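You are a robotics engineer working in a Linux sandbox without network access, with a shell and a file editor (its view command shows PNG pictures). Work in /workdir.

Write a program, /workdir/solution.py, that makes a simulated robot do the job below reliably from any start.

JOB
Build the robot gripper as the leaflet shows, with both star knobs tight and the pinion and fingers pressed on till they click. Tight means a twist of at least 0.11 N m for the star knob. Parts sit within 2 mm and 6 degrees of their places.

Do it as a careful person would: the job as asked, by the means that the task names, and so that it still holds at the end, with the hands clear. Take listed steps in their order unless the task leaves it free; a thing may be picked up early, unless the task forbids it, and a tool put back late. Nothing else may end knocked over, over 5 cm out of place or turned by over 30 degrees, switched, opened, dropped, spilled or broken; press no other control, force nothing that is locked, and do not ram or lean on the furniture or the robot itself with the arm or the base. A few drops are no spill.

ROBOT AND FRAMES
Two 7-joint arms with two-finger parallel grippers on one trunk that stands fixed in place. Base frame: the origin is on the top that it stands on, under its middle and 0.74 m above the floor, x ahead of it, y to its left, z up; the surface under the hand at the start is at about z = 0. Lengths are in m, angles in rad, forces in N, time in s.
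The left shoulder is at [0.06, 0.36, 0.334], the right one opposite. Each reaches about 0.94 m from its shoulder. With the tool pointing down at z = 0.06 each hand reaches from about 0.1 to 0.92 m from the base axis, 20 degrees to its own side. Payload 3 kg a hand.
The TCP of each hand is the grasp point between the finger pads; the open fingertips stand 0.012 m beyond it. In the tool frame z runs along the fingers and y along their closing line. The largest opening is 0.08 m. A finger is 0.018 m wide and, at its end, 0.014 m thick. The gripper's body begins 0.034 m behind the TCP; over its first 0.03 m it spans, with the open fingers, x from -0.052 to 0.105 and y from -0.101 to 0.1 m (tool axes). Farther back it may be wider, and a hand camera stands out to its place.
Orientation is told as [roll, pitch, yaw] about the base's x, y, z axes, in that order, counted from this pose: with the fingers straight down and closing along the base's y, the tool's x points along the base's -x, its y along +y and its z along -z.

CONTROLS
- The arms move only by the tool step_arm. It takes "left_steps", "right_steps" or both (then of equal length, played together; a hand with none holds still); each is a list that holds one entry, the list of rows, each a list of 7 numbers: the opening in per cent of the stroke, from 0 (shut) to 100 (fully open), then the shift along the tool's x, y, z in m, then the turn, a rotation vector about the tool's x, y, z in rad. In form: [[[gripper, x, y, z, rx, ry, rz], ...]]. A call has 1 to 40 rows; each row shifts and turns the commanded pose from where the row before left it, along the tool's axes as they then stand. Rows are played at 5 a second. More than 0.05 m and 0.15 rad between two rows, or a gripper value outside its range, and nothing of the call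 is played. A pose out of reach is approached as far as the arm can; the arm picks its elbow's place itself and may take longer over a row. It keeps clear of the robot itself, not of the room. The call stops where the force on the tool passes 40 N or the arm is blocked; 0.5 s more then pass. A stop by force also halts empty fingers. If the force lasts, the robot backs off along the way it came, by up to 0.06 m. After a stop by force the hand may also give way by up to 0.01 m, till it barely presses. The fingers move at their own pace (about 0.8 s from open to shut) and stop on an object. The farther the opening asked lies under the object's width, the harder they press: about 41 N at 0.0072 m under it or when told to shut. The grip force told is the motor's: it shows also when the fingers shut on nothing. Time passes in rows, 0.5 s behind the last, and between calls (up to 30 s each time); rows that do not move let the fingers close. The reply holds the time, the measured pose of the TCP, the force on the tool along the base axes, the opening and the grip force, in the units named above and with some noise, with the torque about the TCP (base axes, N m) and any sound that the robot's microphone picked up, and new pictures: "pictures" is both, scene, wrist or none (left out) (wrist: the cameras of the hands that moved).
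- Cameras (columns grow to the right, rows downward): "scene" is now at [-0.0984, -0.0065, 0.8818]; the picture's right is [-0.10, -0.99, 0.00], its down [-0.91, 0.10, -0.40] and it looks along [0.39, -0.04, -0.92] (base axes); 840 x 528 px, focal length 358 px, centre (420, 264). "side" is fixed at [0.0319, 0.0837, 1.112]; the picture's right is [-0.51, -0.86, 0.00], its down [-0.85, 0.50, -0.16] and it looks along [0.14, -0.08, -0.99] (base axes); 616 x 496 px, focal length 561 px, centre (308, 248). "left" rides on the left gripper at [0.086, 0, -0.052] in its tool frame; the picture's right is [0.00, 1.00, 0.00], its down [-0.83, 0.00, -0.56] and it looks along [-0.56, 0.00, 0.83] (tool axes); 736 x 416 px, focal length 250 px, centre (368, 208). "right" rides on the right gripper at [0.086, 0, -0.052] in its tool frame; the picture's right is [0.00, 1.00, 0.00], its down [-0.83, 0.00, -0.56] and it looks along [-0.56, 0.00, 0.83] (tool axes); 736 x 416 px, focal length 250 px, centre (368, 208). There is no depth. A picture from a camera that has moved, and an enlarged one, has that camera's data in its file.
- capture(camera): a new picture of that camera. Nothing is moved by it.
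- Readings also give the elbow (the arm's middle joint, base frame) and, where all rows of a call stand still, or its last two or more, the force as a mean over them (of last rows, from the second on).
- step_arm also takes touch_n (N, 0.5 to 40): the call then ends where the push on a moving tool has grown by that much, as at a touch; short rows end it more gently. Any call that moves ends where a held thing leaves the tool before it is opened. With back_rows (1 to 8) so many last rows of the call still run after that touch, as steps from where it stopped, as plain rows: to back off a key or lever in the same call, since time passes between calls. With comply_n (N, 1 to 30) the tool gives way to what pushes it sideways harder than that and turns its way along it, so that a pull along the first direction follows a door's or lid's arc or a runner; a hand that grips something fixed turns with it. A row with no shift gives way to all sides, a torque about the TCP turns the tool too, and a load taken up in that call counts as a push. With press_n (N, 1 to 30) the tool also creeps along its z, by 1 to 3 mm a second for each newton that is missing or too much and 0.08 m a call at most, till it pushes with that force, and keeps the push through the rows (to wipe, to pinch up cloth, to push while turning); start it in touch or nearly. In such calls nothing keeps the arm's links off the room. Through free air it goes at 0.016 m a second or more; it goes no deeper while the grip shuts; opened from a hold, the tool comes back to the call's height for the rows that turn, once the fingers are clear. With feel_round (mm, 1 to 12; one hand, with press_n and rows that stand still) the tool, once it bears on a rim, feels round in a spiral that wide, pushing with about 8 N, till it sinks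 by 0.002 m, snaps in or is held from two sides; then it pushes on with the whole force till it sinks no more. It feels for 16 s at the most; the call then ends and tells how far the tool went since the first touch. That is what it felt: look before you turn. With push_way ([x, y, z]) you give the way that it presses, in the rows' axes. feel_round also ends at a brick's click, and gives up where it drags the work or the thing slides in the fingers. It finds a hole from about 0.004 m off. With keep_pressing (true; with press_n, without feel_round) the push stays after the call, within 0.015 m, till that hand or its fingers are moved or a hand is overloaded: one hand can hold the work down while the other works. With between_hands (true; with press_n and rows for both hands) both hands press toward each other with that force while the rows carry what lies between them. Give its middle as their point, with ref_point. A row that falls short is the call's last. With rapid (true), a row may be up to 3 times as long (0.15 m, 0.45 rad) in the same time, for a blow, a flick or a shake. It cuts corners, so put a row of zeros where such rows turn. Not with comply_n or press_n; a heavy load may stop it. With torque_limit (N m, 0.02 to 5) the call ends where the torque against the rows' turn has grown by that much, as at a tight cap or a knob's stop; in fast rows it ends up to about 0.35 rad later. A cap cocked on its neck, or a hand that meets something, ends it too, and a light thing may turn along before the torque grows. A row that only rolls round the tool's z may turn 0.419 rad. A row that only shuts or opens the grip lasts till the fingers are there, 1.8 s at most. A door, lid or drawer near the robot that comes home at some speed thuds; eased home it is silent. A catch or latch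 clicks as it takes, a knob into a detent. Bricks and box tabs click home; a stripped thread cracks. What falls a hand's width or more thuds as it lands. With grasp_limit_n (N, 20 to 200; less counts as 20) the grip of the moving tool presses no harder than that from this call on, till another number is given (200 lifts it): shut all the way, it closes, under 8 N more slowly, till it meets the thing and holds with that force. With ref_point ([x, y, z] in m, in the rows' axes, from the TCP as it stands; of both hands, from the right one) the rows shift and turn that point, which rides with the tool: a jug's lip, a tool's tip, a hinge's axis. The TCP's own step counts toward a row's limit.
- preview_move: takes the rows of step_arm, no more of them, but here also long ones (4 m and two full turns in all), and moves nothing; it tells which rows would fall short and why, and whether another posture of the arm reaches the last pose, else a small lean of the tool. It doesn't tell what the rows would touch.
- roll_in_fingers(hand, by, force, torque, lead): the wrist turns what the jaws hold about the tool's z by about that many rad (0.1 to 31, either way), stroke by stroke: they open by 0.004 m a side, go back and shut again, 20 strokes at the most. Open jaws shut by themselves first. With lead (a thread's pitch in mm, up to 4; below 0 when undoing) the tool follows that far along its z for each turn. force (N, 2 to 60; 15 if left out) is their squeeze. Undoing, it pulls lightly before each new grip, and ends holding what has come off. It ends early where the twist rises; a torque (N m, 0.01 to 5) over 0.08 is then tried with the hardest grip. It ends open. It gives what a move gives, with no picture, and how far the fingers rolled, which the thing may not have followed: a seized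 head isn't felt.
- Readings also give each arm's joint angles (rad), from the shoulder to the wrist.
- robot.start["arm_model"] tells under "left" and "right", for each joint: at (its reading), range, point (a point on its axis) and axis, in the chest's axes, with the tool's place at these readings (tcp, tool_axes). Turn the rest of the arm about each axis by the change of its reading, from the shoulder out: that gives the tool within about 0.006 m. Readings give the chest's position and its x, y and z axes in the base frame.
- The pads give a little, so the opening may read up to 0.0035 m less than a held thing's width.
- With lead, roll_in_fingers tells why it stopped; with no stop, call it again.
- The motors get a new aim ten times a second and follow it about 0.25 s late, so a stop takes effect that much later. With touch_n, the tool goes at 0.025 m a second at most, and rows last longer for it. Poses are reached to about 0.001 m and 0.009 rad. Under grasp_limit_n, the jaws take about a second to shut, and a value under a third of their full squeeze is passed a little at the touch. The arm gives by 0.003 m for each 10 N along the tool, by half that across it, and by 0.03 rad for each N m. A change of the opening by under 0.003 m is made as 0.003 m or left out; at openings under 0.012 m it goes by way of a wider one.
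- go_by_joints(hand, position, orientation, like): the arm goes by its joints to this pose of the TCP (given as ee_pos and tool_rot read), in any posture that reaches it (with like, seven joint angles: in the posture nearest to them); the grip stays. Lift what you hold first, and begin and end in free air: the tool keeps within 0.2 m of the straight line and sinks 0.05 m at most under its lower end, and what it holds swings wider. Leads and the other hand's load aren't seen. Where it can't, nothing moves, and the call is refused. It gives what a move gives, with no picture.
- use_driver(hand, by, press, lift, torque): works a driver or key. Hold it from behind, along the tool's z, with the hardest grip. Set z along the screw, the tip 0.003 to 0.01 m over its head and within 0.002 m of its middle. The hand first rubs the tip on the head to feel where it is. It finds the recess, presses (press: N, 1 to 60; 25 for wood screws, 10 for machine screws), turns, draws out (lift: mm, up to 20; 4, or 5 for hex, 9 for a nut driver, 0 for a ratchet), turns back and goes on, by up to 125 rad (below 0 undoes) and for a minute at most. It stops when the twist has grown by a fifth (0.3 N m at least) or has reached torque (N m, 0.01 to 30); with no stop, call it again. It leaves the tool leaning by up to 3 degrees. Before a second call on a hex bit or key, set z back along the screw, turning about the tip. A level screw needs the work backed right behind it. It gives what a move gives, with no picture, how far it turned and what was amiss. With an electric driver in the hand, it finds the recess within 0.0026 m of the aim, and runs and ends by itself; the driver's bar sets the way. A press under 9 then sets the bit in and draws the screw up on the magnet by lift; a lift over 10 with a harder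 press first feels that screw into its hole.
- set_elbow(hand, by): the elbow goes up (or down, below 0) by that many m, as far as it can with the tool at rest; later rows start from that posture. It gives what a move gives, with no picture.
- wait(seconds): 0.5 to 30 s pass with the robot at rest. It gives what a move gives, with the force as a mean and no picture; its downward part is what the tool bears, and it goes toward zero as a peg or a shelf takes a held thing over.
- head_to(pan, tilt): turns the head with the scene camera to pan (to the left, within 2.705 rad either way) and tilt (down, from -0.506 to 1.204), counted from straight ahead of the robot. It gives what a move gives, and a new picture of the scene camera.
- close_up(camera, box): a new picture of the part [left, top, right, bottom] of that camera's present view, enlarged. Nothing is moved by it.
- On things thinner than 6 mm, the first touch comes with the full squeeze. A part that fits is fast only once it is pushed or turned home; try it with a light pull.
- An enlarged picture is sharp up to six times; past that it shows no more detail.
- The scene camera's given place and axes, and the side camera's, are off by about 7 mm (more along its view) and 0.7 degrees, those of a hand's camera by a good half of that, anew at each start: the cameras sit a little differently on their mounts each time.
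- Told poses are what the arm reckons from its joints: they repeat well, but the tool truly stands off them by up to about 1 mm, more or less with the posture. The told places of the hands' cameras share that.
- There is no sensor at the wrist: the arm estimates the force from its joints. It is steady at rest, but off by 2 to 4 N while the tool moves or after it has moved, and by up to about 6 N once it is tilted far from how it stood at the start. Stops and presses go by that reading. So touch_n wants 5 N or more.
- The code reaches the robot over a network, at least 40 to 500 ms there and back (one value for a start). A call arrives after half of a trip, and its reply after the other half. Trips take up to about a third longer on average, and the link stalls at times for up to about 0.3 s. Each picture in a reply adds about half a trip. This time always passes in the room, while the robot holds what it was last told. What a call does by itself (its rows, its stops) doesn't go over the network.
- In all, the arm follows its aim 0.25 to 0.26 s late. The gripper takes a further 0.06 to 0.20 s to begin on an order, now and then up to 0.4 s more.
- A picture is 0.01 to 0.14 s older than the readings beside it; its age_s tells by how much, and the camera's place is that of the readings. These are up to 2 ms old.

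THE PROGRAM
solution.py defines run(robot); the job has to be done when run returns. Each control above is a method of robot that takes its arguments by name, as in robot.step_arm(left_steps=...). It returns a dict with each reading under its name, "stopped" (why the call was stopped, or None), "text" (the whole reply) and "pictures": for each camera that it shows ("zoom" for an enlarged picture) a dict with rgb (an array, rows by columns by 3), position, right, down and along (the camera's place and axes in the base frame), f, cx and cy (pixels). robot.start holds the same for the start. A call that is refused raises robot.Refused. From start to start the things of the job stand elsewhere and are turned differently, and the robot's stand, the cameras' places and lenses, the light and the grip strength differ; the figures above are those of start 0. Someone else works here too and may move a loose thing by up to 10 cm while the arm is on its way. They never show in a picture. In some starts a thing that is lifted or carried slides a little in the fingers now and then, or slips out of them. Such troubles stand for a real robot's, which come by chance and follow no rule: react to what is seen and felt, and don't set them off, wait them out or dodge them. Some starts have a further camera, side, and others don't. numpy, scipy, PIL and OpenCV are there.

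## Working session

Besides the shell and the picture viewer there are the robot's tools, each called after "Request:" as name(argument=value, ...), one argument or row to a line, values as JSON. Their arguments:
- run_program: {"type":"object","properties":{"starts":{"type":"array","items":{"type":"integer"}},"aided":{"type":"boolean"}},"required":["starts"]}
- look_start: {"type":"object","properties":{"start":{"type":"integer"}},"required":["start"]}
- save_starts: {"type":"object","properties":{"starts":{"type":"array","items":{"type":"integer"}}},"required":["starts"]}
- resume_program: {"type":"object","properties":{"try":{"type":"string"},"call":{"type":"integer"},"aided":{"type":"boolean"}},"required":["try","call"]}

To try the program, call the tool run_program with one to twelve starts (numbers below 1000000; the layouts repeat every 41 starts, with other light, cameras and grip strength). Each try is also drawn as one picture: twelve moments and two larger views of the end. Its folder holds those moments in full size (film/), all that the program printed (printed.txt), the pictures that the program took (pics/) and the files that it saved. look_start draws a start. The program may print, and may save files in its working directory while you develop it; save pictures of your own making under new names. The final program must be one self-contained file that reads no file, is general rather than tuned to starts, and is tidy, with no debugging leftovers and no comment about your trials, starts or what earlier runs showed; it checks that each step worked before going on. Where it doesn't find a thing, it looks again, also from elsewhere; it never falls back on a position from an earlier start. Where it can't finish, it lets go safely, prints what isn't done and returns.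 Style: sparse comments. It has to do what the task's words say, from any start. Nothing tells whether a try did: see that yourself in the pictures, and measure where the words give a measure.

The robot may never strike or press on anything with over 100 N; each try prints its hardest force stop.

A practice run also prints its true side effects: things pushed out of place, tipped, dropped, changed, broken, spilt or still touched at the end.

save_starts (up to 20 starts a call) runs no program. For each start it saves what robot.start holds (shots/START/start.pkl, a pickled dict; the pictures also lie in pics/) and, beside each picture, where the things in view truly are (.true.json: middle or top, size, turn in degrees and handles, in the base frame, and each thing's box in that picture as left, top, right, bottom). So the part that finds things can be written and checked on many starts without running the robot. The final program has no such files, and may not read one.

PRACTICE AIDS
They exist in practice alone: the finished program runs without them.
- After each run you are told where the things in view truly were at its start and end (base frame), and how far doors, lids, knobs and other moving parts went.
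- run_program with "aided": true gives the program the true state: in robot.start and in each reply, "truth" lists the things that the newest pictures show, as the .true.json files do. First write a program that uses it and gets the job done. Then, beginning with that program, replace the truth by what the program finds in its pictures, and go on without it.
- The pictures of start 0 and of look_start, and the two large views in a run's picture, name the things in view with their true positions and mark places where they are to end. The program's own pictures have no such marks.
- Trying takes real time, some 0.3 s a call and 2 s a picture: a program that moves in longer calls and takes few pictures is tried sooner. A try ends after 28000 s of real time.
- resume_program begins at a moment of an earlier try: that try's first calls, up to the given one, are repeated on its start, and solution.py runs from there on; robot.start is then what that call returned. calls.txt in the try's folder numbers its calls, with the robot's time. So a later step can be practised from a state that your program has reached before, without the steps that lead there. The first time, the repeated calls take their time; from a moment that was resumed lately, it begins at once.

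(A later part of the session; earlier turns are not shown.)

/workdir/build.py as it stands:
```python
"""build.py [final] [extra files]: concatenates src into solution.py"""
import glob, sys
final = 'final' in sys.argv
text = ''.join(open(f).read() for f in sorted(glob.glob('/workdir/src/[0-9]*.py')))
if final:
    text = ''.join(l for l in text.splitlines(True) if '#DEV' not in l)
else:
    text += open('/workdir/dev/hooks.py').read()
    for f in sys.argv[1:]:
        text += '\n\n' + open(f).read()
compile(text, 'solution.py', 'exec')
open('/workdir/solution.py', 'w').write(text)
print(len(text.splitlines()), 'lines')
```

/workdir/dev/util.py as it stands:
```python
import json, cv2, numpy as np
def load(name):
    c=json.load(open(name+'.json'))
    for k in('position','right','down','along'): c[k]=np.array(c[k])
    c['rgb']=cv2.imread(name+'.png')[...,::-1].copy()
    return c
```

```bash
cd /workdir && cat src/30_kin.py src/35_balls.py src/40_space.py src/50_arm.py
```

```text
# ---------------------------------------------------------------- the arms

DH = [(0, 0.334, 0), (0, 0, -PI / 2), (0, 0.316, PI / 2), (0.0825, 0, PI / 2),
      (-0.0825, 0.384, -PI / 2), (0, 0, PI / 2), (0.088, 0, PI / 2)]
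FLANGE = pose((0, 0, 0.2072), rz(3 * PI / 4))
FOOT = {"left": np.array([0.06, 0.36, 0.0]), "right": np.array([0.06, -0.36, 0.0])}
SIGN = {"left": np.array([-1, 1, -1, -1, -1, -1, -1]), "right": np.array([1, 1, 1, -1, 1, -1, 1])}
ZERO = np.array([0, 0, 0, 0, 0, PI, PI / 4])
LOW = np.array([-2.862, -1.728, -2.862, -3.037, -2.862, 0.018, -2.862])
HIGH = np.array([2.862, 1.728, 2.862, -0.105, 2.862, 3.717, 2.862])


def joint_frame(k, q):
    a, d, alpha = DH[k]
    c, s, ca, sa = np.cos(q), np.sin(q), math.cos(alpha), math.sin(alpha)
    T = np.zeros(np.shape(q) + (4, 4))
    T[..., 0, 0], T[..., 0, 1], T[..., 0, 3] = c, -s, a
    T[..., 1, 0], T[..., 1, 1], T[..., 1, 2], T[..., 1, 3] = s * ca, c * ca, -sa, -sa * d
    T[..., 2, 0], T[..., 2, 1], T[..., 2, 2], T[..., 2, 3] = s * sa, c * sa, ca, ca * d
    T[..., 3, 3] = 1
    return T


def chain(hand, Q):
    """The frames of links 1 to 7 and of the tool, for postures Q."""
    frames = [pose(FOOT[hand])]
    for k in range(7):
        frames.append(frames[-1] @ joint_frame(k, np.asarray(Q)[..., k]))
    return frames[1:] + [frames[-1] @ FLANGE]


def postures(hand, T, q7=np.linspace(-2.8, 2.8, 113), margin=0.03):
    """All postures that reach the tool pose T, one family member for each angle of the last joint."""
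    T6 = T @ inv(FLANGE) @ np.linalg.inv(joint_frame(6, q7))
    w = T6[:, :3, 3] - FOOT[hand] - [0, 0, DH[0][1]]
    upper, fore = math.hypot(0.316, 0.0825), math.hypot(0.384, 0.0825)
    with np.errstate(invalid="ignore"):
        q4 = np.arccos((upper ** 2 + fore ** 2 - (w ** 2).sum(1)) / (2 * upper * fore))
        q4 -= PI + math.atan2(0.0825, 0.316) + math.atan2(0.0825, 0.384)
        # The shoulder as seen from links 5 and 6.
        sx = 0.0825 - 0.0825 * np.cos(q4) - 0.316 * np.sin(q4)
        sz = -0.384 - 0.316 * np.cos(q4) + 0.0825 * np.sin(q4)
        v = -np.einsum("nji,nj->ni", T6[:, :3, :3], w)
        q5 = np.arcsin(v[:, 2] / sx)
    found = []
    for a5 in (q5, wrap(PI - q5)):
        q6 = (np.arctan2(sz, sx * np.cos(a5)) - np.arctan2(v[:, 1], v[:, 0]) + 1) % (2 * PI) - 1
        R3 = (T6[:, :3, :3] @ np.swapaxes(joint_frame(3, q4) @ joint_frame(4, a5) @ joint_frame(5, q6), 1, 2)[:, :3, :3])
        for s in (1, -1):
            q1 = np.arctan2(s * R3[:, 1, 2], s * R3[:, 0, 2])
            q3 = np.arctan2(s * R3[:, 2, 1], -s * R3[:, 2, 0])
            found.append(np.c_[q1, s * np.arccos(np.clip(R3[:, 2, 2], -1, 1)), q3, q4, a5, q6, q7])
    Q = np.vstack(found)
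    return Q[((Q > LOW + margin) & (Q < HIGH - margin)).all(1)]



def beads(n, a, b, r):
    return [(*p, r) for p in np.linspace(a, b, n)]


LINKS = [np.array(b) * MM for b in (
    beads(3, (0, 0, -170), (0, 0, -60), 58) + beads(2, (0, 0, 0), (0, -70, 0), 61),
    beads(2, (0, 0, 0), (0, 0, 70), 61) + beads(3, (0, -60, 0), (0, -170, 0), 59),
    beads(2, (0, 0, -100), (30, 20, -50), 60) + beads(2, (82, 0, 0), (82, 55, 0), 58),
    beads(2, (0, 0, 0), (0, 0, 55), 58) + beads(2, (-55, 50, 20), (-82, 100, 0), 60),
    beads(2, (0, 0, -225), (0, 35, -185), 57) + beads(4, (0, 72, -145), (0, 92, -50), 38)
    + beads(2, (0, 25, 0), (0, 75, 0), 56),
    beads(2, (0, 0, 5), (44, 8, 8), 53) + beads(2, (88, -12, 0), (88, 36, 0), 48),
    [(0, 0, 75, 48), (42, 42, 82, 32), (-42, -42, 82, 32)])]
LINK_BALLS = {"right": LINKS,
              "left": [b * ([1, 1, -1, 1] if k % 2 else [1, -1, 1, 1]) for k, b in enumerate(LINKS[:6])] + LINKS[6:]}
PALM_BALLS = np.array(beads(11, (0, -84, -52), (0, 84, -52), 19) + beads(8, (0, -80, -76), (0, 80, -76), 24)
                      + beads(6, (0, -74, -98), (0, 74, -98), 29)
                      + [(-36, 0, -62, 22), (92, 0, -70, 23), (62, 0, -92, 22), (38, 0, -104, 22)]) * MM
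JAW_BALLS = np.array([(x, y, 8, 4) for x in (-5.3, 0, 5.3) for y in (3.8, 10.2)]
                     + [(-2.5, 7.5, 0, 7.5), (2.5, 7.5, 0, 7.5), (0, 15, -11, 9.5), (0, 19, -25, 11)]) * MM
BASE_BALLS = np.array([(0, 0, 20, 72), (0, 0, 85, 62), (-55, 0, 50, 80), (-100, 35, 20, 60), (-100, -35, 20, 60)]) * MM


def carried(T, balls):
    """Balls (x, y, z, r) that ride with the frames T, in the base frame."""
    P = balls[:, :3] @ np.swapaxes(T[..., :3, :3], -1, -2) + T[..., None, :3, 3]
    return np.concatenate([P, np.broadcast_to(balls[:, 3:], P.shape[:-1] + (1,))], -1)


def hand_balls(opening):
    jaw = JAW_BALLS + [0, opening / 2, 0, 0]
    return np.vstack([PALM_BALLS, jaw, jaw * [1, -1, 1, 1]])


def arm_balls(hand, Q, tool):
    return [carried(F, b) for F, b in zip(chain(hand, Q), LINK_BALLS[hand] + [tool])]


# ---------------------------------------------------------------- keeping clear

def box(T, x0, x1, y0, y1, z0, z1):
    """A box in the frame T, as its own frame and half its size."""
    low, high = np.array([x0, y0, z0]) * MM, np.array([x1, y1, z1]) * MM
    return T @ pose((low + high) / 2), (high - low) / 2


def filling(boxes):
    """Balls that cover these boxes."""
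    balls = []
    for T, half in boxes:
        r = max(half.min(), 5 * MM)
        axes = [np.linspace(-1, 1, math.ceil(1.5 * max(h - r, 0) / r) + 1) * max(h - r, 0) for h in half]
        balls += [(*put(T, p), 1.2 * r) for p in itertools.product(*axes)]
    return np.array(balls).reshape(-1, 4)


def clearance(boxes, P):
    """The distance from the points P to the nearest box."""
    return np.min([np.linalg.norm(np.maximum(np.abs(put(inv(T), P)) - half, 0), axis=-1) for T, half in boxes], 0)


def ball_gap(A, B):
    d = (A[..., :3] ** 2).sum(-1)[..., None] + (B[..., :3] ** 2).sum(-1)[..., None, :]
    d -= 2 * A[..., :3] @ np.swapaxes(B[..., :3], -1, -2)
    return (np.sqrt(np.maximum(d, 0)) - A[..., 3:] - B[..., None, :, 3]).min((-1, -2))


def strain(hand, Q):
    """How awkward the postures Q are."""
    slack = np.minimum(Q - LOW, HIGH - Q)
    return (0.25 * Q[..., 2] ** 2 + 0.2 * Q[..., 4] ** 2 + 0.1 * Q[..., 0] ** 2 + 0.01 * Q[..., 6] ** 2
            + (np.maximum(0.35 - slack, 0) ** 2).sum(-1) * 8 + np.maximum(Q[..., 3] + 0.9, 0) ** 2 * 6)


class Space:
    """The room around one arm whose tool fills the given balls."""

    def __init__(self, hand, tool, boxes, balls):
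        self.hand, self.tool, self.balls = hand, tool, balls
        frames = np.array([inv(T) for T, _ in boxes])
        self.axes, self.origin = frames[:, :3, :3].reshape(-1, 3), frames[:, :3, 3].ravel()
        self.half = np.concatenate([half for _, half in boxes])
        self.base = carried(pose(FOOT[hand]), BASE_BALLS)

    def gap(self, B):
        q = (np.abs(B[..., :3] @ self.axes.T + self.origin) - self.half).reshape(B.shape[:-1] + (-1, 3))
        gap = (np.sqrt((np.maximum(q, 0) ** 2).sum(-1).min(-1)) - B[..., 3]).min(-1)
        floor = (B[..., 2] - B[..., 3]).min(-1) + 0.5 * MM
        return np.where(floor < 0, floor, np.minimum(gap, ball_gap(B, self.balls)))

    def tool_room(self, poses):
        B = carried(np.asarray(poses), self.tool)
        return np.minimum(self.gap(B), ball_gap(B, self.base) - 10 * MM)

    def arm_room(self, Q):
        links = arm_balls(self.hand, Q, self.tool)
        wrist = np.concatenate(links[4:], -2)
        column = np.concatenate([np.broadcast_to(self.base, Q.shape[:-1] + self.base.shape), links[0], links[1]], -2)
        own = np.minimum(ball_gap(wrist, column) - 10 * MM, ball_gap(links[7], links[4][..., :5, :]))
        return np.minimum(own, self.gap(np.concatenate(links[1:7], -2) + [0, 0, 0, 10 * MM]))

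    def room(self, Q):
        return np.minimum(self.arm_room(Q), self.tool_room(chain(self.hand, Q)[7]))

    def stance(self, poses):
        """The cost and first posture of the best way to pass through these tool poses, or None."""
        families = [postures(self.hand, T, margin=0.05) for T in poses]
        if not all(len(f) for f in families):
            return None
        order = np.argsort(strain(self.hand, families[-1]))
        for some in (order[:12], order[12::3]):
            steps = [families[-1][some]]
            cost = np.zeros(len(some))
            for family in families[-2::-1]:
                d = np.linalg.norm(steps[-1][:, None] - family, axis=2)
                cost += np.where(d.min(1) < 0.8, 0, np.inf)
                steps.append(family[d.argmin(1)])
            Q = np.array(steps)
            if len(some):
                room = self.arm_room(Q).min(0)
                cost += strain(self.hand, Q).max(0) + np.where(room > 0, np.maximum(1 - room / 0.03, 0) ** 2, np.inf)
                if cost.min() < np.inf:
                    return float(cost.min()), Q[-1, cost.argmin()]
        return None

    def hubs(self, ends):
        """Postures to pass by: spread over the table with the tool down, and around both ends."""
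        rng = np.random.default_rng(0)
        folds = [(-0.75, -2.75), (-0.3, -2.5), (0.1, -2.3), (-0.45, -2.15), (0.15, -1.8), (-0.9, -2.4)]
        nodes = [(q1, q2, 0, q4, 0, q2 - q4, q7) for q1 in np.arange(-2, 2.1, 0.5) for q2, q4 in folds
                 for q7 in (ends[0][6], ends[1][6], (ends[0][6] + ends[1][6]) / 2)]
        for q in ends:
            T = chain(self.hand, q)[7]
            for shift in [(0, 0, 0.05), (0, 0, 0.12), (0, 0, 0.22), (0.1, 0, 0.05), (-0.1, 0, 0.1), (0.15, 0, 0.15)]:
                family = postures(self.hand, pose(shift) @ T)
                nodes += list(family[np.argsort(np.linalg.norm(family - q, axis=1))[:1]])
            nodes += list(q + rng.normal(0, 0.25, (25, 7)))
        Q = np.clip(nodes, LOW + 0.05, HIGH - 0.05)
        return Q[(self.room(Q) > 0.02) & (chain(self.hand, Q)[7][:, 2, 3] > 0.1)]

    def route(self, q0, q1):
        """Postures to go by from q0 to q1 with room to spare, or None."""
        room = np.minimum(self.room(np.array([q0, q1])) - MM, 0.015)

        def passable(a, b):
            Q = np.linspace(a, b, 3 + int(np.abs(a - b) @ [30, 30, 25, 25, 15, 12, 8]))
            near = [np.linalg.norm(Q - q, axis=1) for q in (q0, q1)]
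            need = np.minimum(0.015, np.minimum(room[0] + 0.03 * near[0], room[1] + 0.03 * near[1]))
            height = chain(self.hand, Q)[7][:, 2, 3]
            return (height.min() > min(height[0], height[-1], 0.1) - 0.02
                    and all((self.room(Q[k::4]) > need[k::4]).all() for k in (2, 0, 1, 3) if k < len(Q)))

        if passable(q0, q1):
            return [q1]
        nodes = np.vstack([q0, q1, self.hubs((q0, q1))])
        places = chain(self.hand, nodes)[7][:, :3, 3]
        cost = 0.3 + cdist(nodes * [1, 1, 1, 1, 0.6, 0.6, 0.3], nodes * [1, 1, 1, 1, 0.6, 0.6, 0.3]) + 2 * cdist(places, places)
        cost[0, 1] = cost[1, 0] = np.inf
        known = set()
        for _ in range(700):
            before = dijkstra(cost, indices=1, return_predecessors=True)[1]
            if before[0] < 0:
                break
            path = [0]
            while path[-1] != 1:
                path.append(before[path[-1]])
            for a, b in zip(path, path[1:]):
                if (a, b) not in known and not passable(nodes[a], nodes[b]):
                    cost[a, b] = cost[b, a] = np.inf
                    break
                known.add((a, b))
            else:
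                return list(nodes[path[1:]])
        return None


# ---------------------------------------------------------------- driving an arm

class Trouble(Exception):
    """A step did not go as it should."""


class Lost(Trouble):
    """A part is not where it should be; it was last near that place."""

    def __init__(self, message, kind, place):
        super().__init__(message)
        self.kind, self.place = kind, place


class Link:
    """The robot and its latest readings."""

    def __init__(self, robot):
        self.robot, self.now = robot, robot.start

    def call(self, control, **arguments):
        try:
            reply = getattr(self.robot, control)(**arguments)
        except self.robot.Refused as refusal:
            note("REFUSED", control, str(refusal))  #DEV
            raise Trouble(f"{control} was refused ({refusal})") from None
        if "left_ee_pos" in reply:
            self.now = reply
        trace(control, arguments, reply)  #DEV
        return reply

    def zoom(self, camera, corner, size):
        return self.call("close_up", camera=camera, box=[*corner.tolist(), *(corner + size).tolist()])["pictures"]["zoom"]


class Arm:
    def __init__(self, link, hand):
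        self.link, self.hand = link, hand
        self.opening, self.mount = self.width, np.zeros(6)
        self.load, self.hold, self.gripped, self.aim = None, None, 0.0, self.T
        picture = link.now["pictures"].get(hand) or link.call("capture", camera=hand)["pictures"][hand]
        self.lens = View(picture)
        self.camera = inv(self.T) @ self.lens.told

    def read(self, name):
        return np.array(self.link.now[f"{self.hand}_{name}"], float)

    @property
    def T(self):
        return pose(self.read("ee_pos"), Rotation.from_euler("xyz", self.read("tool_rot")).as_matrix() @ DOWN)

    @property
    def q(self):
        return SIGN[self.hand] * self.read("joint angles") + ZERO

    @property
    def width(self):
        return float(self.read("grip_width"))

    def mind_load(self, reply):
        if self.load and self.opening == 0 and ("left the tool" in (reply["stopped"] or "") or self.width < self.gripped / 2):
            kind, self.load = self.load.kind, None
            raise Lost(f"the {kind} slipped out of the {self.hand} hand", kind, self.T[:3, 3] * [1, 1, 0])
        return reply

    def play(self, poses, **options):
        """Plays one row for each of these poses, and keeps track of the commanded pose."""
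        for k in range(0, len(poses), 40):
            path = [self.aim] + poses[k:k + 40]
            rows = [[min(self.opening / 0.08, 1) * 100, *offset(a, b).tolist()] for a, b in zip(path, path[1:])]
            reply = self.link.call("step_arm", **{f"{self.hand}_steps": [rows]}, **options)
            self.aim = self.T if reply["stopped"] or "press_n" in options else path[-1]
            note("   rows", len(rows), "miss", np.round(offset(path[-1], self.T) * 1000, 1), "F", self.read("contact_force"), "w", self.width)  #DEV
            if self.mind_load(reply)["stopped"]:
                break
        return reply

    def line(self, A, B, pace):
        d = offset(A, B)
        n = max(1, math.ceil(max(dist(d[:3]) / pace, dist(d[3:]) / min(5 * pace, 0.14))))
        return [nudge(A, d * k / n) for k in range(1, n + 1)]

    def glide(self, T, pace=0.025, **options):
        """A straight move, at that pace in m a row."""
        return self.play(self.line(self.aim, T, pace), **options)

    def settle(self, T, pace=0.015, **options):
        """A straight move whose last row is large enough to get past the arm's dead band."""
        near = nudge(lifted(T, 1.5 * MM), (0, 0, 0, 0, 0, 0.012))
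        return self.play(self.line(self.aim, near, pace) + [near, T], **options)

    def jaws(self, opening):
        self.opening = opening
        for _ in range(3):
            self.play([self.aim] * 2)
            if self.width > opening - 2 * MM:
                return
        raise Trouble(f"the {self.hand} jaws don't open")

    def swing(self, q):
        T = chain(self.hand, q)[7]
        reply = self.link.call("go_by_joints", hand=self.hand, position=T[:3, 3].tolist(),
                               orientation=Rotation.from_matrix(T[:3, :3] @ DOWN).as_euler("xyz").tolist(),
                               like=((q - ZERO) * SIGN[self.hand]).tolist())
        self.aim = self.T if reply["stopped"] else T
        note("   swing", self.hand, np.round(q, 2), "miss", np.round(np.abs(self.q - q).max(), 3), np.round(dist(self.T[:3, 3], T[:3, 3]) * 1000, 1), reply["stopped"] or "")  #DEV
        return self.mind_load(reply)

    def jaw_shapes(self):
        return [(JAW, self.T @ pose(R=rz(a)) @ pose((0, self.width / 2, 0))) for a in (0, PI)]

    def wide(self):
        return View(self.link.call("capture", camera=self.hand)["pictures"][self.hand], self.mount, self.T, self.jaw_shapes())

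    def look(self, points, margin=0.004, screens=()):
        """An enlarged picture of these points."""
        lens = self.lens
        lens.told = self.T @ self.camera
        lens.remount(self.mount)
        uv = np.clip(lens.project(points), 0, lens.size)
        extent = uv.max(0) - uv.min(0) + 2 * margin * lens.scale(np.mean(points, 0))
        size = np.round(lens.size * np.clip((extent / lens.size).max(), 1 / 6, 1)).astype(int)
        corner = np.clip((uv.max(0) + uv.min(0) - size) / 2, 0, lens.size - size).astype(int)
        return View(self.link.zoom(self.hand, corner, size), self.mount, self.T, self.jaw_shapes() + list(screens))
```

```bash
cd /workdir && cat src/60_rig.py src/65_scout.py dev/x3.py dev/lib.py dev/tr.py
```

```text
# ---------------------------------------------------------------- the table and the two arms

PARKED = {hand: np.array([q1, -0.45, 0, -2.35, 0, 1.4, 0.8]) for hand, q1 in zip(HANDS, (0.7, -0.7))}
MAST = [box(at(), -110, 80, -50, 50, 0, 115), box(at(), -160, 22, -40, 40, 115, 1000)]
FENCES = [box(at(), 735, 1200, -1500, 1500, 0, 1200), box(at(), -600, 800, 790, 1200, 0, 1200)]


class Thing:
    def __init__(self, kind, T, merit=1.0, rough=False):
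        self.kind, self.shape, self.T, self.merit, self.rough = kind, SHAPES[kind], T, merit, rough
        self.members = [(kind, np.eye(4))]

    def boxes(self, T=None):
        T = self.T if T is None else T
        return [box(T @ seat, *b) for kind, seat in self.members for b in BULK[kind]]

    def points(self, T=None):
        corners = list(itertools.product(*zip(self.shape.low, self.shape.high)))
        return put(self.T if T is None else T, corners)

    @property
    def middle(self):
        return put(self.T, self.shape.middle)

    @property
    def upright(self):
        return self.T[2, 2] > 0.98

    @property
    def spin(self):
        """How far to look for its heading."""
        return 0 if self.kind == "spacer" and self.upright else 0.06

    def take_in(self, kind, seat):
        self.members.append((kind, seat))
        self.shape = merged([(SHAPES[k], S) for k, S in self.members])


class Clutter:
    def __init__(self, T, size, rough=False):
        self.T, self.size, self.rough = T, np.array(size), rough

    def boxes(self):
        return [(lifted(self.T, self.size[2] / 2), self.size / 2)]


class Rig:
    def __init__(self, robot):
        self.link = Link(robot)
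        self.arms = [Arm(self.link, hand) for hand in HANDS]
        self.things, self.bulky, self.clutter = [], [], []

    def other(self, arm):
        return self.arms[arm is self.arms[0]]

    def obstacles(self, skip=()):
        return MAST + [b for t in self.things + self.bulky + self.clutter if t not in skip for b in t.boxes()]

    def space(self, arm, opening, skip=(), beside=None, load=np.zeros((0, 4))):
        """The room for an arm with that opening and load, beside the other arm's balls (parked, if not given)."""
        other = self.other(arm).hand
        beside = arm_balls(other, PARKED[other], hand_balls(0.08)) if beside is None else beside
        balls = np.vstack(beside + [carried(pose(FOOT[other]), BASE_BALLS)]) + [0, 0, 0, 8 * MM]
        return Space(arm.hand, np.vstack([hand_balls(opening), load]), self.obstacles(skip) + FENCES, balls)

    def travel(self, arm, q):
        other = self.other(arm)
        load = filling(arm.load.boxes(arm.hold) if arm.load else [])
        route = self.space(arm, arm.width, (), arm_balls(other.hand, other.q, hand_balls(other.width)), load).route(arm.q, q)
        if route is None:
            raise Trouble(f"the {arm.hand} arm finds no free way")
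        for via in route:
            pieces = math.ceil((np.abs(via - arm.q) / [1.0, 1.0, 1.2, 1.2, 1.6, 1.6, 6]).max())
            for step in np.linspace(arm.q, via, pieces + 1)[1:]:
                if arm.swing(step)["stopped"]:
                    raise Trouble(f"the {arm.hand} arm was stopped on its way")
                if dist(arm.q, step) > 0.4:
                    raise Trouble(f"the {arm.hand} arm took another posture")

    def park(self, arm):
        if dist(arm.q, PARKED[arm.hand]) > 0.2:
            self.travel(arm, PARKED[arm.hand])

    def engage(self, arm, q):
        self.park(self.other(arm))
        self.travel(arm, q)

    def effort(self, arm, q):
        """The cost of bringing an arm to that posture."""
        other = self.other(arm)
        return 0.12 * dist(arm.q, q) + 0.3 * (dist(other.q, PARKED[other.hand]) > 0.2)

    def viewpoints(self, arm, P, height, yaws=np.arange(12) * PI / 6):
        """(cost, posture, heading) for upright poses of the hand from which its camera sees P."""
        space, found = self.space(arm, arm.width), []
        for yaw in yaws:
            T = pose(P + UP * height, rz(yaw) @ DOWN) @ pose((0.35 * height - 0.07, 0, 0))
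            stance = space.tool_room(T) > 0.02 and space.stance([T])
            if stance:
                found.append((*stance, yaw))
        return found


# ---------------------------------------------------------------- looking for things

CELLS = np.array(list(itertools.product(np.arange(-0.04, 0.66, 0.02), np.arange(-0.9, 0.62, 0.02), [0.01])))
SURE = 0.33


class Scout(Rig):
    def __init__(self, robot):
        super().__init__(robot)
        self.tone, self.decoys, self.body = None, [], None

    def head_view(self, pan=0.0):
        return View(self.link.call("head_to", pan=pan, tilt=1.2)["pictures"]["scene"])

    def survey(self):
        """Clears the view, then finds the kit and all that stands around it."""
        self.clutter = [Clutter(at(600), (0.44, 2.4, 0.29))]
        for arm in self.arms:
            arm.glide(pose((-0.04, 0, max(0.36 - arm.T[2, 3], 0))) @ arm.T)
        for arm in self.arms:
            self.park(arm)
        views = {"scene": self.head_view(), **{arm.hand: arm.wide() for arm in self.arms}}
        self.tone, self.clutter = table_tone(views["scene"]), []
        masks = {camera: colours(view, self.tone) for camera, view in views.items()}
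        seen = [(score, thing, camera) for camera in views for score, thing in bulky_things(views[camera], masks[camera])]
        for score, thing, camera in sorted(seen, key=lambda s: -s[0]):
            if all(dist(thing.T[:2, 3], t.T[:2, 3]) > (0.4 if t.kind == thing.kind else 0.15) for t in self.bulky):
                thing.refit(views[camera], masks[camera])
                thing.rough = camera == "scene"
                self.bulky.append(thing)
                say("bulky", thing.kind, camera, round(score, 2), thing.T[:2, 3], round(math.degrees(heading(thing.T))))  #DEV
        cells = CELLS
        for camera, view in views.items():
            cells = self.scan(camera, view, cells, SHAPES)
        for camera, view in views.items():
            self.map_clutter(view, masks[camera], camera == "scene")

    def map_clutter(self, view, masks, rough):
        known = self.things + self.clutter
        for patch, P in islands(view, ~masks["wood"], masks["wood"], 100 * MM ** 2, 0.02, 0.6):
            outline = view.ground(cv2.findNonZero(patch)[:, 0], 0.008)[:, :2]
            middle, size, angle = cv2.minAreaRect(outline.astype(np.float32))
            if dist(P[:2], view.eye[:2]) < 1.2 * view.eye[2] and max(size) < 0.17 and min(size) > 0.008:
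                thing = Clutter(pose((*middle, 0), rz(math.radians(angle))), (*size, min(0.8 * min(size), 0.06)), rough)
                if not any(self.overlap(thing, t, 0.005 if t.rough == rough else 0.02) for t in known):
                    self.clutter.append(thing)

    @staticmethod
    def overlap(clutter, thing, margin):
        return clearance(thing.boxes(), clutter.T[:3, 3]) < margin

    def scan(self, camera, view, cells, kinds):
        """Looks closely at those cells of the table that a wide picture shows, and gives back the others."""
        masks = colours(view, self.tone)
        px = float(view.scale(view.ground(view.size / 2)))
        table = masks["wood"].astype(np.uint8)
        for patch, _ in islands(view, ~masks["wood"], masks["wood"], 0, 0.02, 0.5):
            table |= cv2.dilate(patch, disc(2))
        self.record(view, [k for k in kinds if SHAPES[k].radius * px > 22])
        uv = view.project(cells)
        facing = unit(view.eye - cells)
        todo = view.shows(uv, 6) & (sample(table, uv) > 0) & (facing[:, 2] > 0.62) & (facing @ view.T[:3, 2] < -0.3)
        done = np.zeros(len(cells), bool)
        size = np.round(view.size * np.clip(0.75 * MM * px, 1 / 6, 0.6)).astype(int)
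        corners = np.array(list(itertools.product(*(np.linspace(0, n, 25).astype(int) for n in view.size - size))))
        rim = np.minimum(0.025 * px, size / 8)
        inside = (np.abs(uv - (corners + size / 2)[:, None]) < size / 2 - rim).all(2)
        while (inside @ (todo & ~done).astype(int)).max() > min(25, len(cells) // 20):
            best = (inside @ (todo & ~done).astype(int)).argmax()
            self.record(View(self.link.zoom(camera, corners[best], size), offset(view.told, view.T), view.tool, view.screens), kinds)
            done |= inside[best] & todo
        return cells[~done]

    def record(self, view, kinds):
        masks = colours(view, self.tone)
        for kind in kinds:
            rivals = [t for t in self.things if t.kind == kind]
            shape = self.body.shape if kind == "body" and self.body and len(self.body.members) > 1 else None
            for merit, T in spot(view, masks, kind, shape):
                thing = Thing(kind, T, merit - 0.15 * (kind == "spacer" and T[2, 2] < 0.9), view.tool is None)
                taken = [t for t in self.things if t is self.body and clearance(t.boxes(), thing.middle) < 0.002]
                if thing.merit < SURE or taken or any(k == kind and dist(P, thing.middle) < 0.02 for k, P in self.decoys):
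                    continue
                twin = min(rivals, key=lambda t: dist(t.middle, thing.middle), default=None)
                if twin and dist(twin.middle, thing.middle) < 0.02 + thing.shape.radius / 2:
                    rivals.remove(twin)
                    if twin.merit > thing.merit:
                        continue
                    self.things.remove(twin)
                note("  seen", kind, round(thing.merit, 2), thing.middle, "up", T[2, :3], round(math.degrees(heading(T))))  #DEV
                self.add(thing)

    def add(self, thing):
        self.things.append(thing)
        self.clutter = [c for c in self.clutter if not self.overlap(c, thing, 0.005)]

    def loose(self, kind):
        return [t for t in self.things if t.kind == kind]

    def lookouts(self, near):
        """Yields (camera, wide picture) from one place after another, beginning near that place."""
        def hover(P, height, count):
            options = [(c + self.effort(a, q), a, q, yaw) for a in self.arms for c, q, yaw in self.viewpoints(a, P, height)]
            for _ in range(count):
                if options:
                    _, arm, q, yaw = min(options, key=lambda o: o[0])
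                    options = [o for o in options if abs(wrap(o[3] - yaw)) > 1.8]
                    self.engage(arm, q)
                    yield arm.hand, arm.wide()

        if near is not None:
            yield from hover(near, 0.24, 1)
        for arm in self.arms:
            self.park(arm)
        yield "scene", self.head_view()
        for arm in self.arms:
            yield arm.hand, arm.wide()
        for pan in (-0.9, 0.9):
            view = self.head_view(pan)
            yield "scene", view
        self.head_view()
        places = [(0.12, 0.12), (0.12, -0.12), (0.4, 0.2), (0.4, -0.2), (0.3, -0.6), (0.3, 0.5), (0.1, -0.65)]
        for P in [t.middle for t in [self.body] if t] + [np.array([*p, 0]) for p in places]:
            yield from hover(P * [1, 1, 0], 0.24, 2)

    def search(self, kind, near=None):
        """Looks about until it sees a part of that kind that it didn't know of."""
        before = len(self.loose(kind))
        for k, (camera, view) in enumerate(self.lookouts(near)):
            close = k == 0 and near is not None and camera != "scene"
            self.scan(camera, view, CELLS[np.linalg.norm(CELLS - near, axis=1) < 0.2] if close else CELLS, [kind])
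            if len(self.loose(kind)) > before:
                if camera == "scene":
                    self.link.call("head_to", pan=0.0, tilt=1.2)
                return True
        return False

    def identify(self, arm, thing):
        """Measures a thing from close by, and gives the picture."""
        view = arm.look(thing.points(), 0.016)
        masks = colours(view, self.tone)
        T, quality = slide(view, thing.shape, thing.T, 0.012, thing.spin)
        fits = [(quality * (1.1 if thing.upright else 1), T)]
        if quality < 0.4 or thing is not self.body:
            fits += spot(view, masks, thing.kind, thing.shape if len(thing.members) > 1 else None)
        others = [t.middle for t in self.loose(thing.kind) if t is not thing]
        merit, T = max((f for f in fits if all(dist(put(f[1], thing.shape.middle), P) > 0.015 for P in others)),
                       key=lambda f: f[0], default=(0, T))
        snap("see_" + thing.kind, view, [(thing.shape, T)])  #DEV
        say("identify", thing.kind, arm.hand, [round(f[0], 2) for f in fits], mm(put(T, thing.shape.middle) - thing.middle), "up", T[2, :3])  #DEV
        if merit < SURE:
            self.things.remove(thing)
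            if sample(masks["wood"], view.project(thing.shape.P @ thing.T[:3, :3].T + thing.T[:3, 3])).mean() < 0.5:
                self.decoys.append((thing.kind, thing.middle))
            raise Lost(f"the {thing.kind} isn't where it was", thing.kind, thing.middle * [1, 1, 0])
        thing.T, thing.merit, thing.rough = T, 1.0, False
        return view

    def calibrate(self, arm):
        """Finds how the hand's camera sits, from four views of the body."""
        body = self.body
        sets = list(itertools.combinations(self.viewpoints(arm, body.middle, 0.11), 4))
        if not sets:
            return False
        best = min(sets, key=lambda s: sum(o[0] for o in s) + 2 * abs(sum(np.exp(1j * o[2]) for o in s)))
        views = []
        for _, q, _ in sorted(best, key=lambda o: o[1][6], reverse=bool(arm.q[6] > 0)):
            self.engage(arm, q)
            views.append(arm.look(body.points(), 0.012) if views else self.identify(arm, body))
        result = hand_eye(views, body.shape, body.T - pose((0, 0, body.T[2, 3])) + np.eye(4))
        if result is None:
            raise Trouble("the views of the body don't agree")
        arm.mount, body.T = result
        return True
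def run(robot):
    rig = Scout(robot)
    t0 = _time.process_time()
    rig.survey()
    note("cpu", _time.process_time() - t0)
    pickle.dump(dict(things=[(t.kind, t.T, t.merit, t.rough) for t in rig.things], bulky=[(t.kind, t.T, t.rough) for t in rig.bulky], clutter=[(c.T, c.size) for c in rig.clutter]), open("survey.pkl", "wb"))
    print(sorted((t.kind, round(float(t.merit), 2)) for t in rig.things))
import glob, sys
sys.path.insert(0,'/workdir/dev')
for _f in sorted(glob.glob('/workdir/src/[0-9]*.py')):
    exec(compile(open(_f).read(),_f,'exec'))
from util import load
def draw(view, items, scale=1.0, flip=True, others=None):
    im=cv2.resize(view.rgb[...,::-1].copy(),None,fx=scale,fy=scale,interpolation=cv2.INTER_CUBIC)
    for k,(shape,T) in enumerate(items):
        oth=[o for o in items if o[1] is not T] if others is None else others
        idx,uv,n,w=view.edges(shape,T,margin=0)
        for p in (uv+0.5)*scale-0.5:
            cv2.circle(im,(int(round(p[0]*16)),int(round(p[1]*16))),14,[(0,255,0),(255,0,255),(255,255,0),(0,255,255)][k%4],-1,cv2.LINE_AA,4)
    return im[::-1,::-1].copy() if flip else im
def sheet(ims,cols,out):
    h=max(i.shape[0] for i in ims); w=max(i.shape[1] for i in ims)
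    M=np.zeros(((len(ims)+cols-1)//cols*h,cols*w,3),np.uint8)
    for k,i in enumerate(ims): M[k//cols*h:k//cols*h+i.shape[0],k%cols*w:k%cols*w+i.shape[1]]=i
    cv2.imwrite(out,M)
np.set_printoptions(precision=3,suppress=True,linewidth=160)
def note(*a): print(*a)
def snap(*a,**k): pass
import pickle, json
def snapview(path):
    """View from a snap's pkl + the raw picture (found by camera pose)."""
    d=pickle.load(open(path,'rb')); import os
    for f in glob.glob(os.path.dirname(path)+'/pics/*.json'):
        if f.endswith('true.json'): continue
        c=json.load(open(f))
        if abs(c['f']-d['f'])<0.06 and dist(c['position'],d['told'][:3,3])<1.5e-4 and abs(c['cx']-0.5-d['c'][0])<0.6 and abs(c['cy']-0.5-d['c'][1])<0.6:
            v=View(load(f[:-5]),offset(d['told'],d['T']),d['tool']); return v,d['poses']
VERBOSE=False
def mm(x): return np.round(np.asarray(x) * 1000, 1)
def say(*a): print(*a)
def trace(*a): pass
from lib import *
sys.path.insert(0,'/workdir')
from truth import things, start
NAMES = {"gripper body": "body", "servo": "servo", "slotted cover": "cover", "toothed rack": "rack", "spacer": "spacer",
         "finger tip": "tip", "pinion": "pinion", "star knob": "knob", "gripper finger": "finger"}
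def true_parts(s):
    out=[]
    for t in things(s%41):
        c, yaw = np.array(t["centre"]), math.radians(t["yaw"])
        if t["name"] in NAMES:
            kind = NAMES[t["name"]]; R = rz(yaw)
            if kind == "finger" and t["tilt"] > 45: R = rz(yaw) @ turn((0, math.radians(t["tilt"]), 0))
            T = pose(c - R @ SHAPES[kind].middle, R)
            if t["tilt"] < 5: T[2, 3] = 0.012 * (kind == "cover")
            out.append((kind,T))
    return out
```

```bash
cd /workdir && cat dev/x0.py dev/x1.py; ls runs
```

```text
NAMES = {"gripper body": "body", "servo": "servo", "slotted cover": "cover", "toothed rack": "rack", "spacer": "spacer",
         "finger tip": "tip", "pinion": "pinion", "star knob": "knob", "gripper finger": "finger"}


def from_truth(rig, truth):
    for t in truth:
        c, yaw = np.array(t["centre"]), math.radians(t["yaw"])
        if t["name"] in NAMES:
            kind = NAMES[t["name"]]
            R = rz(yaw)
            if kind == "finger" and t["tilt"] > 45: R = rz(yaw) @ turn((0, math.radians(t["tilt"]), 0))
            T = pose(c - R @ SHAPES[kind].middle, R)
            if t["tilt"] < 5: T[2, 3] = 0.012 * (kind == "cover")
            rig.things.append(Thing(kind, T))
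        elif t["name"] == "leaflet":
            F = pose((c[0], c[1], 0), rz(yaw))
            for s in (0, PI):
                rig.furniture.append(box(F @ at(yaw=s) @ pose((0, -0.0965, 0), turn((-math.radians(20), 0, 0))), -210, 210, 0, 4, 0, 282))
        else:
            sx, sy, _ = np.array(t["size"]) * 500
            rig.furniture.append(box(pose((c[0], c[1], 0), rz(yaw)), -sx, sx, -sy, sy, 0, t["foot_top_z"][1] * 1000))


def tool_at(x, y, z, yaw):
    return at(x, y, z, yaw) @ pose(R=DOWN)


SPEC = {  # grips, width, seats, height where contact begins above the seat
    "servo": ([tool_at(0, 0, 38, a) for a in (0, PI)], 20, 27),
    "pinion": ([tool_at(0, 0, 13, PI / 16 + k * PI / 8) for k in range(16)], 26.2, 8),
    "rack": ([tool_at(30, 0, 30.5, a) for a in (0, PI)], 7, 16),
    "spacer": ([tool_at(0, 0, 20, k * PI / 8) for k in range(16)], 12, 30),
    "cover": ([tool_at(0, 0, 10, a) for a in (0, PI)], 56, 18),
    "knob": ([tool_at(0, 0, 15, k * PI / 3) for k in range(6)], 18.4, 7),
    "finger": ([tool_at(0, 0, 28.6, a) for a in (0, PI)], 14, 12),
    "tip": ([tool_at(0, 0, 22, a + PI / 2) for a in (0, PI)], 14.7, 24)}
SPINS = {"pinion": 16, "spacer": 16, "knob": 6, "tip": 2, "cover": 2}


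def lane(space, T, rise):
    path = [lifted(T, h) for h in np.linspace(rise, 0, 6)]
    room = space.tool_room(path).min()
    stance = room > 0.001 and space.stance([path[0], path[-1]])
    return stance and (stance[0] + 2 * max(1 - room / 0.015, 0) ** 2, stance[1])


def plan(rig, kind, seat, body, arms):
    grips, width, depth = SPEC[kind]
    best = None
    for arm in arms:
        for thing in [t for t in rig.things if t.kind == kind]:
            sp = rig.space(arm, (width + 12) * MM, skip=[thing], parked=True)
            sb = rig.space(arm, (width + 8) * MM, skip=[thing, body], parked=True)
            n = SPINS.get(kind, 1)
            for G in grips:
                a = lane(sp, thing.T @ G, RISE)
                if not a: continue
                for k in range(n):
                    S = seat @ at(yaw=2 * PI * k / n)
                    if abs(math.sin(heading(S @ G))) > 0.3 and kind not in ("tip", "knob"): continue
                    b = lane(sb, body.T @ S @ G, depth * MM + 0.05)
                    if b:
                        c = a[0] + b[0] + 0.1 * dist(a[1], b[1])
                        if best is None or c < best[0]: best = (c, arm, thing, G, S, a[1], b[1])
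    return best


def mm(x): return np.round(np.asarray(x) * 1000, 2)


def on_table(view, thing, reach=0.004):
    up = thing.T[:3, :3].T @ UP
    if up[2] > 0.99:
        spin = 0 if thing.kind == "spacer" else 0.06
        return locate(view, thing.shape, thing.T, (reach, reach, 0, 0, 0, spin), (0.01, 0.01, 0.0003, 0, 0, 3 * spin))
    return locate(view, thing.shape, thing.T, (0, reach, reach, 0.06, 0, 0), (0.002, 0.01, 0.01, 0.2, 0.02, 0.02))


def both(steep, low, thing):
    spin = 0 if thing.kind == "spacer" else 1
    T1, q1 = locate(low, thing.shape, thing.T, (0.0015, 0.001, 0, 0, 0, 0), (0.003, 0.003, 0, 0, 0, 0.05 * spin))
    found = [Match(steep, thing.shape, thing.T, 2e-4), Match(low, thing.shape, T1, 2e-4)]
    x = solve(lambda y: np.concatenate([m.errors(nudge(thing.T, y)) for m in found]), np.concatenate([m.weight / m.weight.sum() * 20 for m in found]), np.zeros(6), (0.01, 0.01, 0.001, 0, 0, 0.05 * spin), 0.002)
    say("  low", round(q1, 2), mm(offset(thing.T, T1)), "joint", mm(x), "z", mm(nudge(thing.T, x)[2, 3]))
    return nudge(thing.T, x)


def see_held(arm, view, zs=0.0):
    thing = arm.load
    spin = 0 if thing.kind == "spacer" else 1
    return locate(view, thing.shape, arm.T @ arm.hold, (0.0015, 0.0015, zs, 0, 0, 0), (0.002, 0.002, zs, 0.003, 0.003, 0.03 * spin))


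def pick(rig, arm, thing, G, width, q, **kw):
    if abs(arm.opening - (width + 12) * MM) > MM: arm.jaws((width + 12) * MM)
    rig.engage(arm, q)
    steep = arm.look(thing.points())
    T, quality = on_table(steep, thing)
    snap("pick_" + thing.kind, steep, [(thing.shape, T)])
    say("pick", thing.kind, arm.hand, round(quality, 2), mm(offset(thing.T, T)))
    thing.T = T
    arm.play(arm.line(arm.aim, lifted(T @ G, 0.04), 0.02) + arm.line(lifted(T @ G, 0.04), T @ G, 0.015))
    low = arm.look(thing.points(), 0.002)
    thing.T = both(steep, low, thing)
    snap("low_" + thing.kind, low, [(thing.shape, thing.T)])
    arm.jaws(0.0, **kw)
    arm.load, arm.hold = thing, inv(arm.T) @ thing.T
    view = arm.look(thing.points(), 0.002)
    Th, qh = see_held(arm, view)
    snap("shut_" + thing.kind, view, [(thing.shape, Th)])
    say("  width", arm.width, "shut", round(qh, 2), mm(offset(thing.T, Th)), "hold", mm(offset(inv(G), inv(arm.T) @ Th)))
    arm.hold = inv(arm.T) @ Th
    arm.glide(lifted(arm.aim, RISE))


def state(arm, body, S):
    return f"off {np.round(offset(body.T @ S, arm.T @ arm.hold) * 1000, 1)} F {arm.read('contact_force')} M {arm.read('ft_torque')} w {arm.width}"


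def bring(rig, kind, seat, body, arms=None, **kw):
    c, arm, thing, G, S, qa, qb = plan(rig, kind, seat, body, arms or rig.arms)
    grips, width, depth = SPEC[kind]
    pick(rig, arm, thing, G, width, qa, **kw)
    rig.travel(arm, qb)
    view = arm.look(thing.points(arm.T @ arm.hold), 0.002)
    Th, qh = see_held(arm, view, 0.001)
    snap("held_" + kind, view, [(thing.shape, Th)])
    say("  held", round(qh, 2), mm(offset(arm.T @ arm.hold, Th)))
    if dist(offset(arm.T @ arm.hold, Th)[:3]) > 0.0018: arm.hold = inv(arm.T) @ Th
    steep = arm.look(body.points(), 0.0, [(thing.shape, arm.T @ arm.hold)])
    T, q = on_table(steep, body)
    snap("steep_" + kind, steep, [(body.shape, T)])
    say("  body", round(q, 2), mm(offset(body.T, T)))
    if q > 0.3: body.T = T
    arm.settle(lifted(body.T @ S, (depth + 4) * MM) @ inv(arm.hold))
    low = arm.look(body.points(), 0.0, [(thing.shape, arm.T @ arm.hold)])
    if kind != "cover": body.T = both(steep, low, body)
    snap("near_" + kind, low, [(body.shape, body.T)])
    arm.settle(lifted(body.T @ S, (depth + 2) * MM) @ inv(arm.hold))
    say("  over", state(arm, body, S))
    return arm, thing, S


def sink(arm, body, S, end, pace=0.001, touch=12):
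    depth = SPEC[arm.load.kind][2]
    for dx in (0, 1.2, -1.2, 2.4, -2.4):
        side = pose(arm.T[:3, 0] * dx * MM)
        if dx: arm.settle(side @ lifted(body.T @ S, (depth + 2) * MM) @ inv(arm.hold))
        r = arm.glide(side @ lifted(body.T @ S, end * MM) @ inv(arm.hold), pace, touch_n=touch)
        say("  in", dx, state(arm, body, S), bool(r["stopped"]))
        if offset(body.T @ S, arm.T @ arm.hold)[2] < (max(end, 0) + 2.5) * MM: return r
        snap("blocked", arm.look(arm.load.points(arm.T @ arm.hold), 0.01), [(arm.load.shape, arm.T @ arm.hold)])
    raise Trouble("blocked")


def tell(r):
    return " | ".join(l for l in r["text"].splitlines() if not l.startswith(("left_", "right_", "time", "chest", "head pan", "left joints", "right joints")))[:330]


def leave(rig, arm, body, S, width, rise=0.07):
    thing = arm.load
    arm.jaws((width + 8) * MM)
    assert arm.width > (width + 6) * MM
    arm.load = None
    rig.things.remove(thing)
    arm.aim = arm.T
    arm.glide(lifted(arm.aim, rise))
    view = arm.look(body.points(), 0, [(thing.shape, body.T @ S)])
    body.T, qb = on_table(view, body, 0.003)
    view.screens[-1] = (body.shape, body.T)
    spin = 0 if thing.kind == "spacer" else 1
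    T, q = locate(view, thing.shape, body.T @ S, (0.002, 0.002, 0.004, 0, 0, 0.1 * spin * (thing.kind in ("knob", "pinion"))), (0.002, 0.002, 0.005, 0.03, 0.03, 0.2 * spin))
    snap("left_" + thing.kind, view, [(thing.shape, T)])
    say("  left", thing.kind, round(qb, 2), round(q, 2), mm(offset(body.T @ S, T)))
    body.take_in(thing.kind, S)
def run(robot):
    rig = Rig(robot)
    from_truth(rig, robot.start["truth"])
    body = [t for t in rig.things if t.kind == "body"][0]
    for arm in rig.arms: rig.park(arm)
    for arm in rig.arms:
        rig.calibrate(arm, body)
        say("mount", mm(arm.mount), mm(body.T[:3, 3]), heading(body.T))
    arm, thing, S = bring(rig, "servo", at(-10, 0, 4), body)
    sink(arm, body, S, 8.5, 0.0015)
    leave(rig, arm, body, S, 20)
    arm, thing, S = bring(rig, "pinion", at(0, 0, 38), body)
    r = arm.glide(lifted(body.T @ S, -0.002) @ inv(arm.hold), 0.001, touch_n=6)
    say("  in", state(arm, body, S), tell(r))
    for f in (10, 16, 22, 30):
        r = arm.play([arm.aim] * 8, press_n=f)
        say("  press", f, state(arm, body, S), tell(r))
        if "click" in r["text"]: break
    leave(rig, arm, body, S, 26)
    for seat in (at(0, -19, 30), at(0, 19, 30, PI)):
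        arm, thing, S = bring(rig, "rack", seat, body)
        sink(arm, body, S, -0.5)
        leave(rig, arm, body, S, 7)
    for seat in (at(64, 0, 30), at(-64, 0, 30)):
        arm, thing, S = bring(rig, "spacer", seat, body)
        sink(arm, body, S, 0.5, 0.0015)
        leave(rig, arm, body, S, 12)
    arm, thing, S = bring(rig, "cover", at(0, 0, 48), body)
    sink(arm, body, S, 0)
    leave(rig, arm, body, S, 56)
    arm, thing, S = bring(rig, "knob", at(64, 0, 53), body)
    r = arm.glide(lifted(body.T @ S, 0.002) @ inv(arm.hold), 0.0007, touch_n=5)
    say("  in", state(arm, body, S), tell(r))
    pickle.dump(dict(hand=arm.hand, hold=arm.hold, S=S, body=body.T, mounts=[a.mount for a in rig.arms], members=body.members), open("state.pkl", "wb"))
    say("knob set")
    for k in range(3):
        r = rig.link.call("roll_in_fingers", hand=arm.hand, by=31, force=15, torque=0.15, lead=0.8)
        say(" roll", state(arm, body, S), tell(r))
        snap("roll", arm.look(body.points()), [(body.shape, body.T)])
        if "twist" in r["text"]: break
    leave(rig, arm, body, S, 22)
004_start0
005_start0
006_start0
007_start0
008_start9
009_start0
010_start0
011_start25
012_start25
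013_start25
014_start66
014_start9
015_start125
015_start130
015_start149
```

View /workdir/start0/pics/000_scene.png

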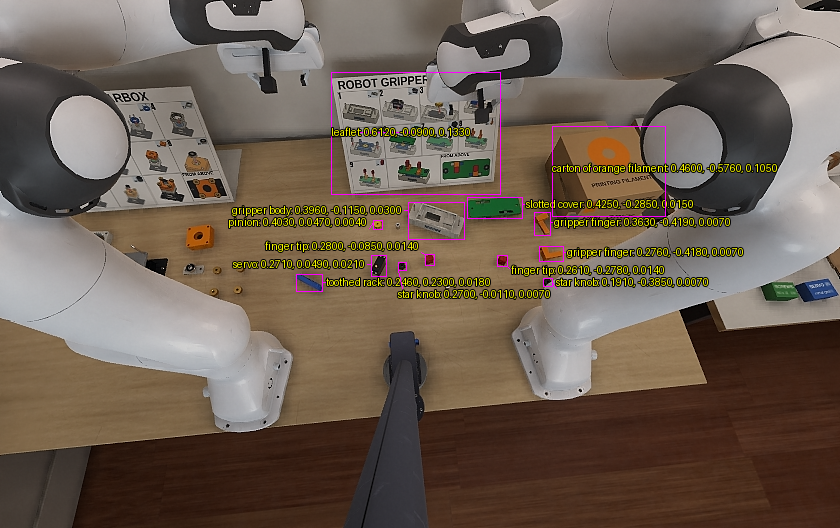

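```bash
cd /workdir && python build.py dev/x3.py && cat truth.py
```

```text
1390 lines
import json, glob, pickle, numpy as np
def things(s):
    out=[]
    for f in sorted(glob.glob(f'/workdir/shots/{s}/pics/*.true.json')):
        for t in json.load(open(f))['things']:
            if not any(o['name']==t['name'] and o['centre']==t['centre'] for o in out): out.append(t)
    return out
def start(s): return pickle.load(open(f'/workdir/shots/{s}/start.pkl','rb'))
```

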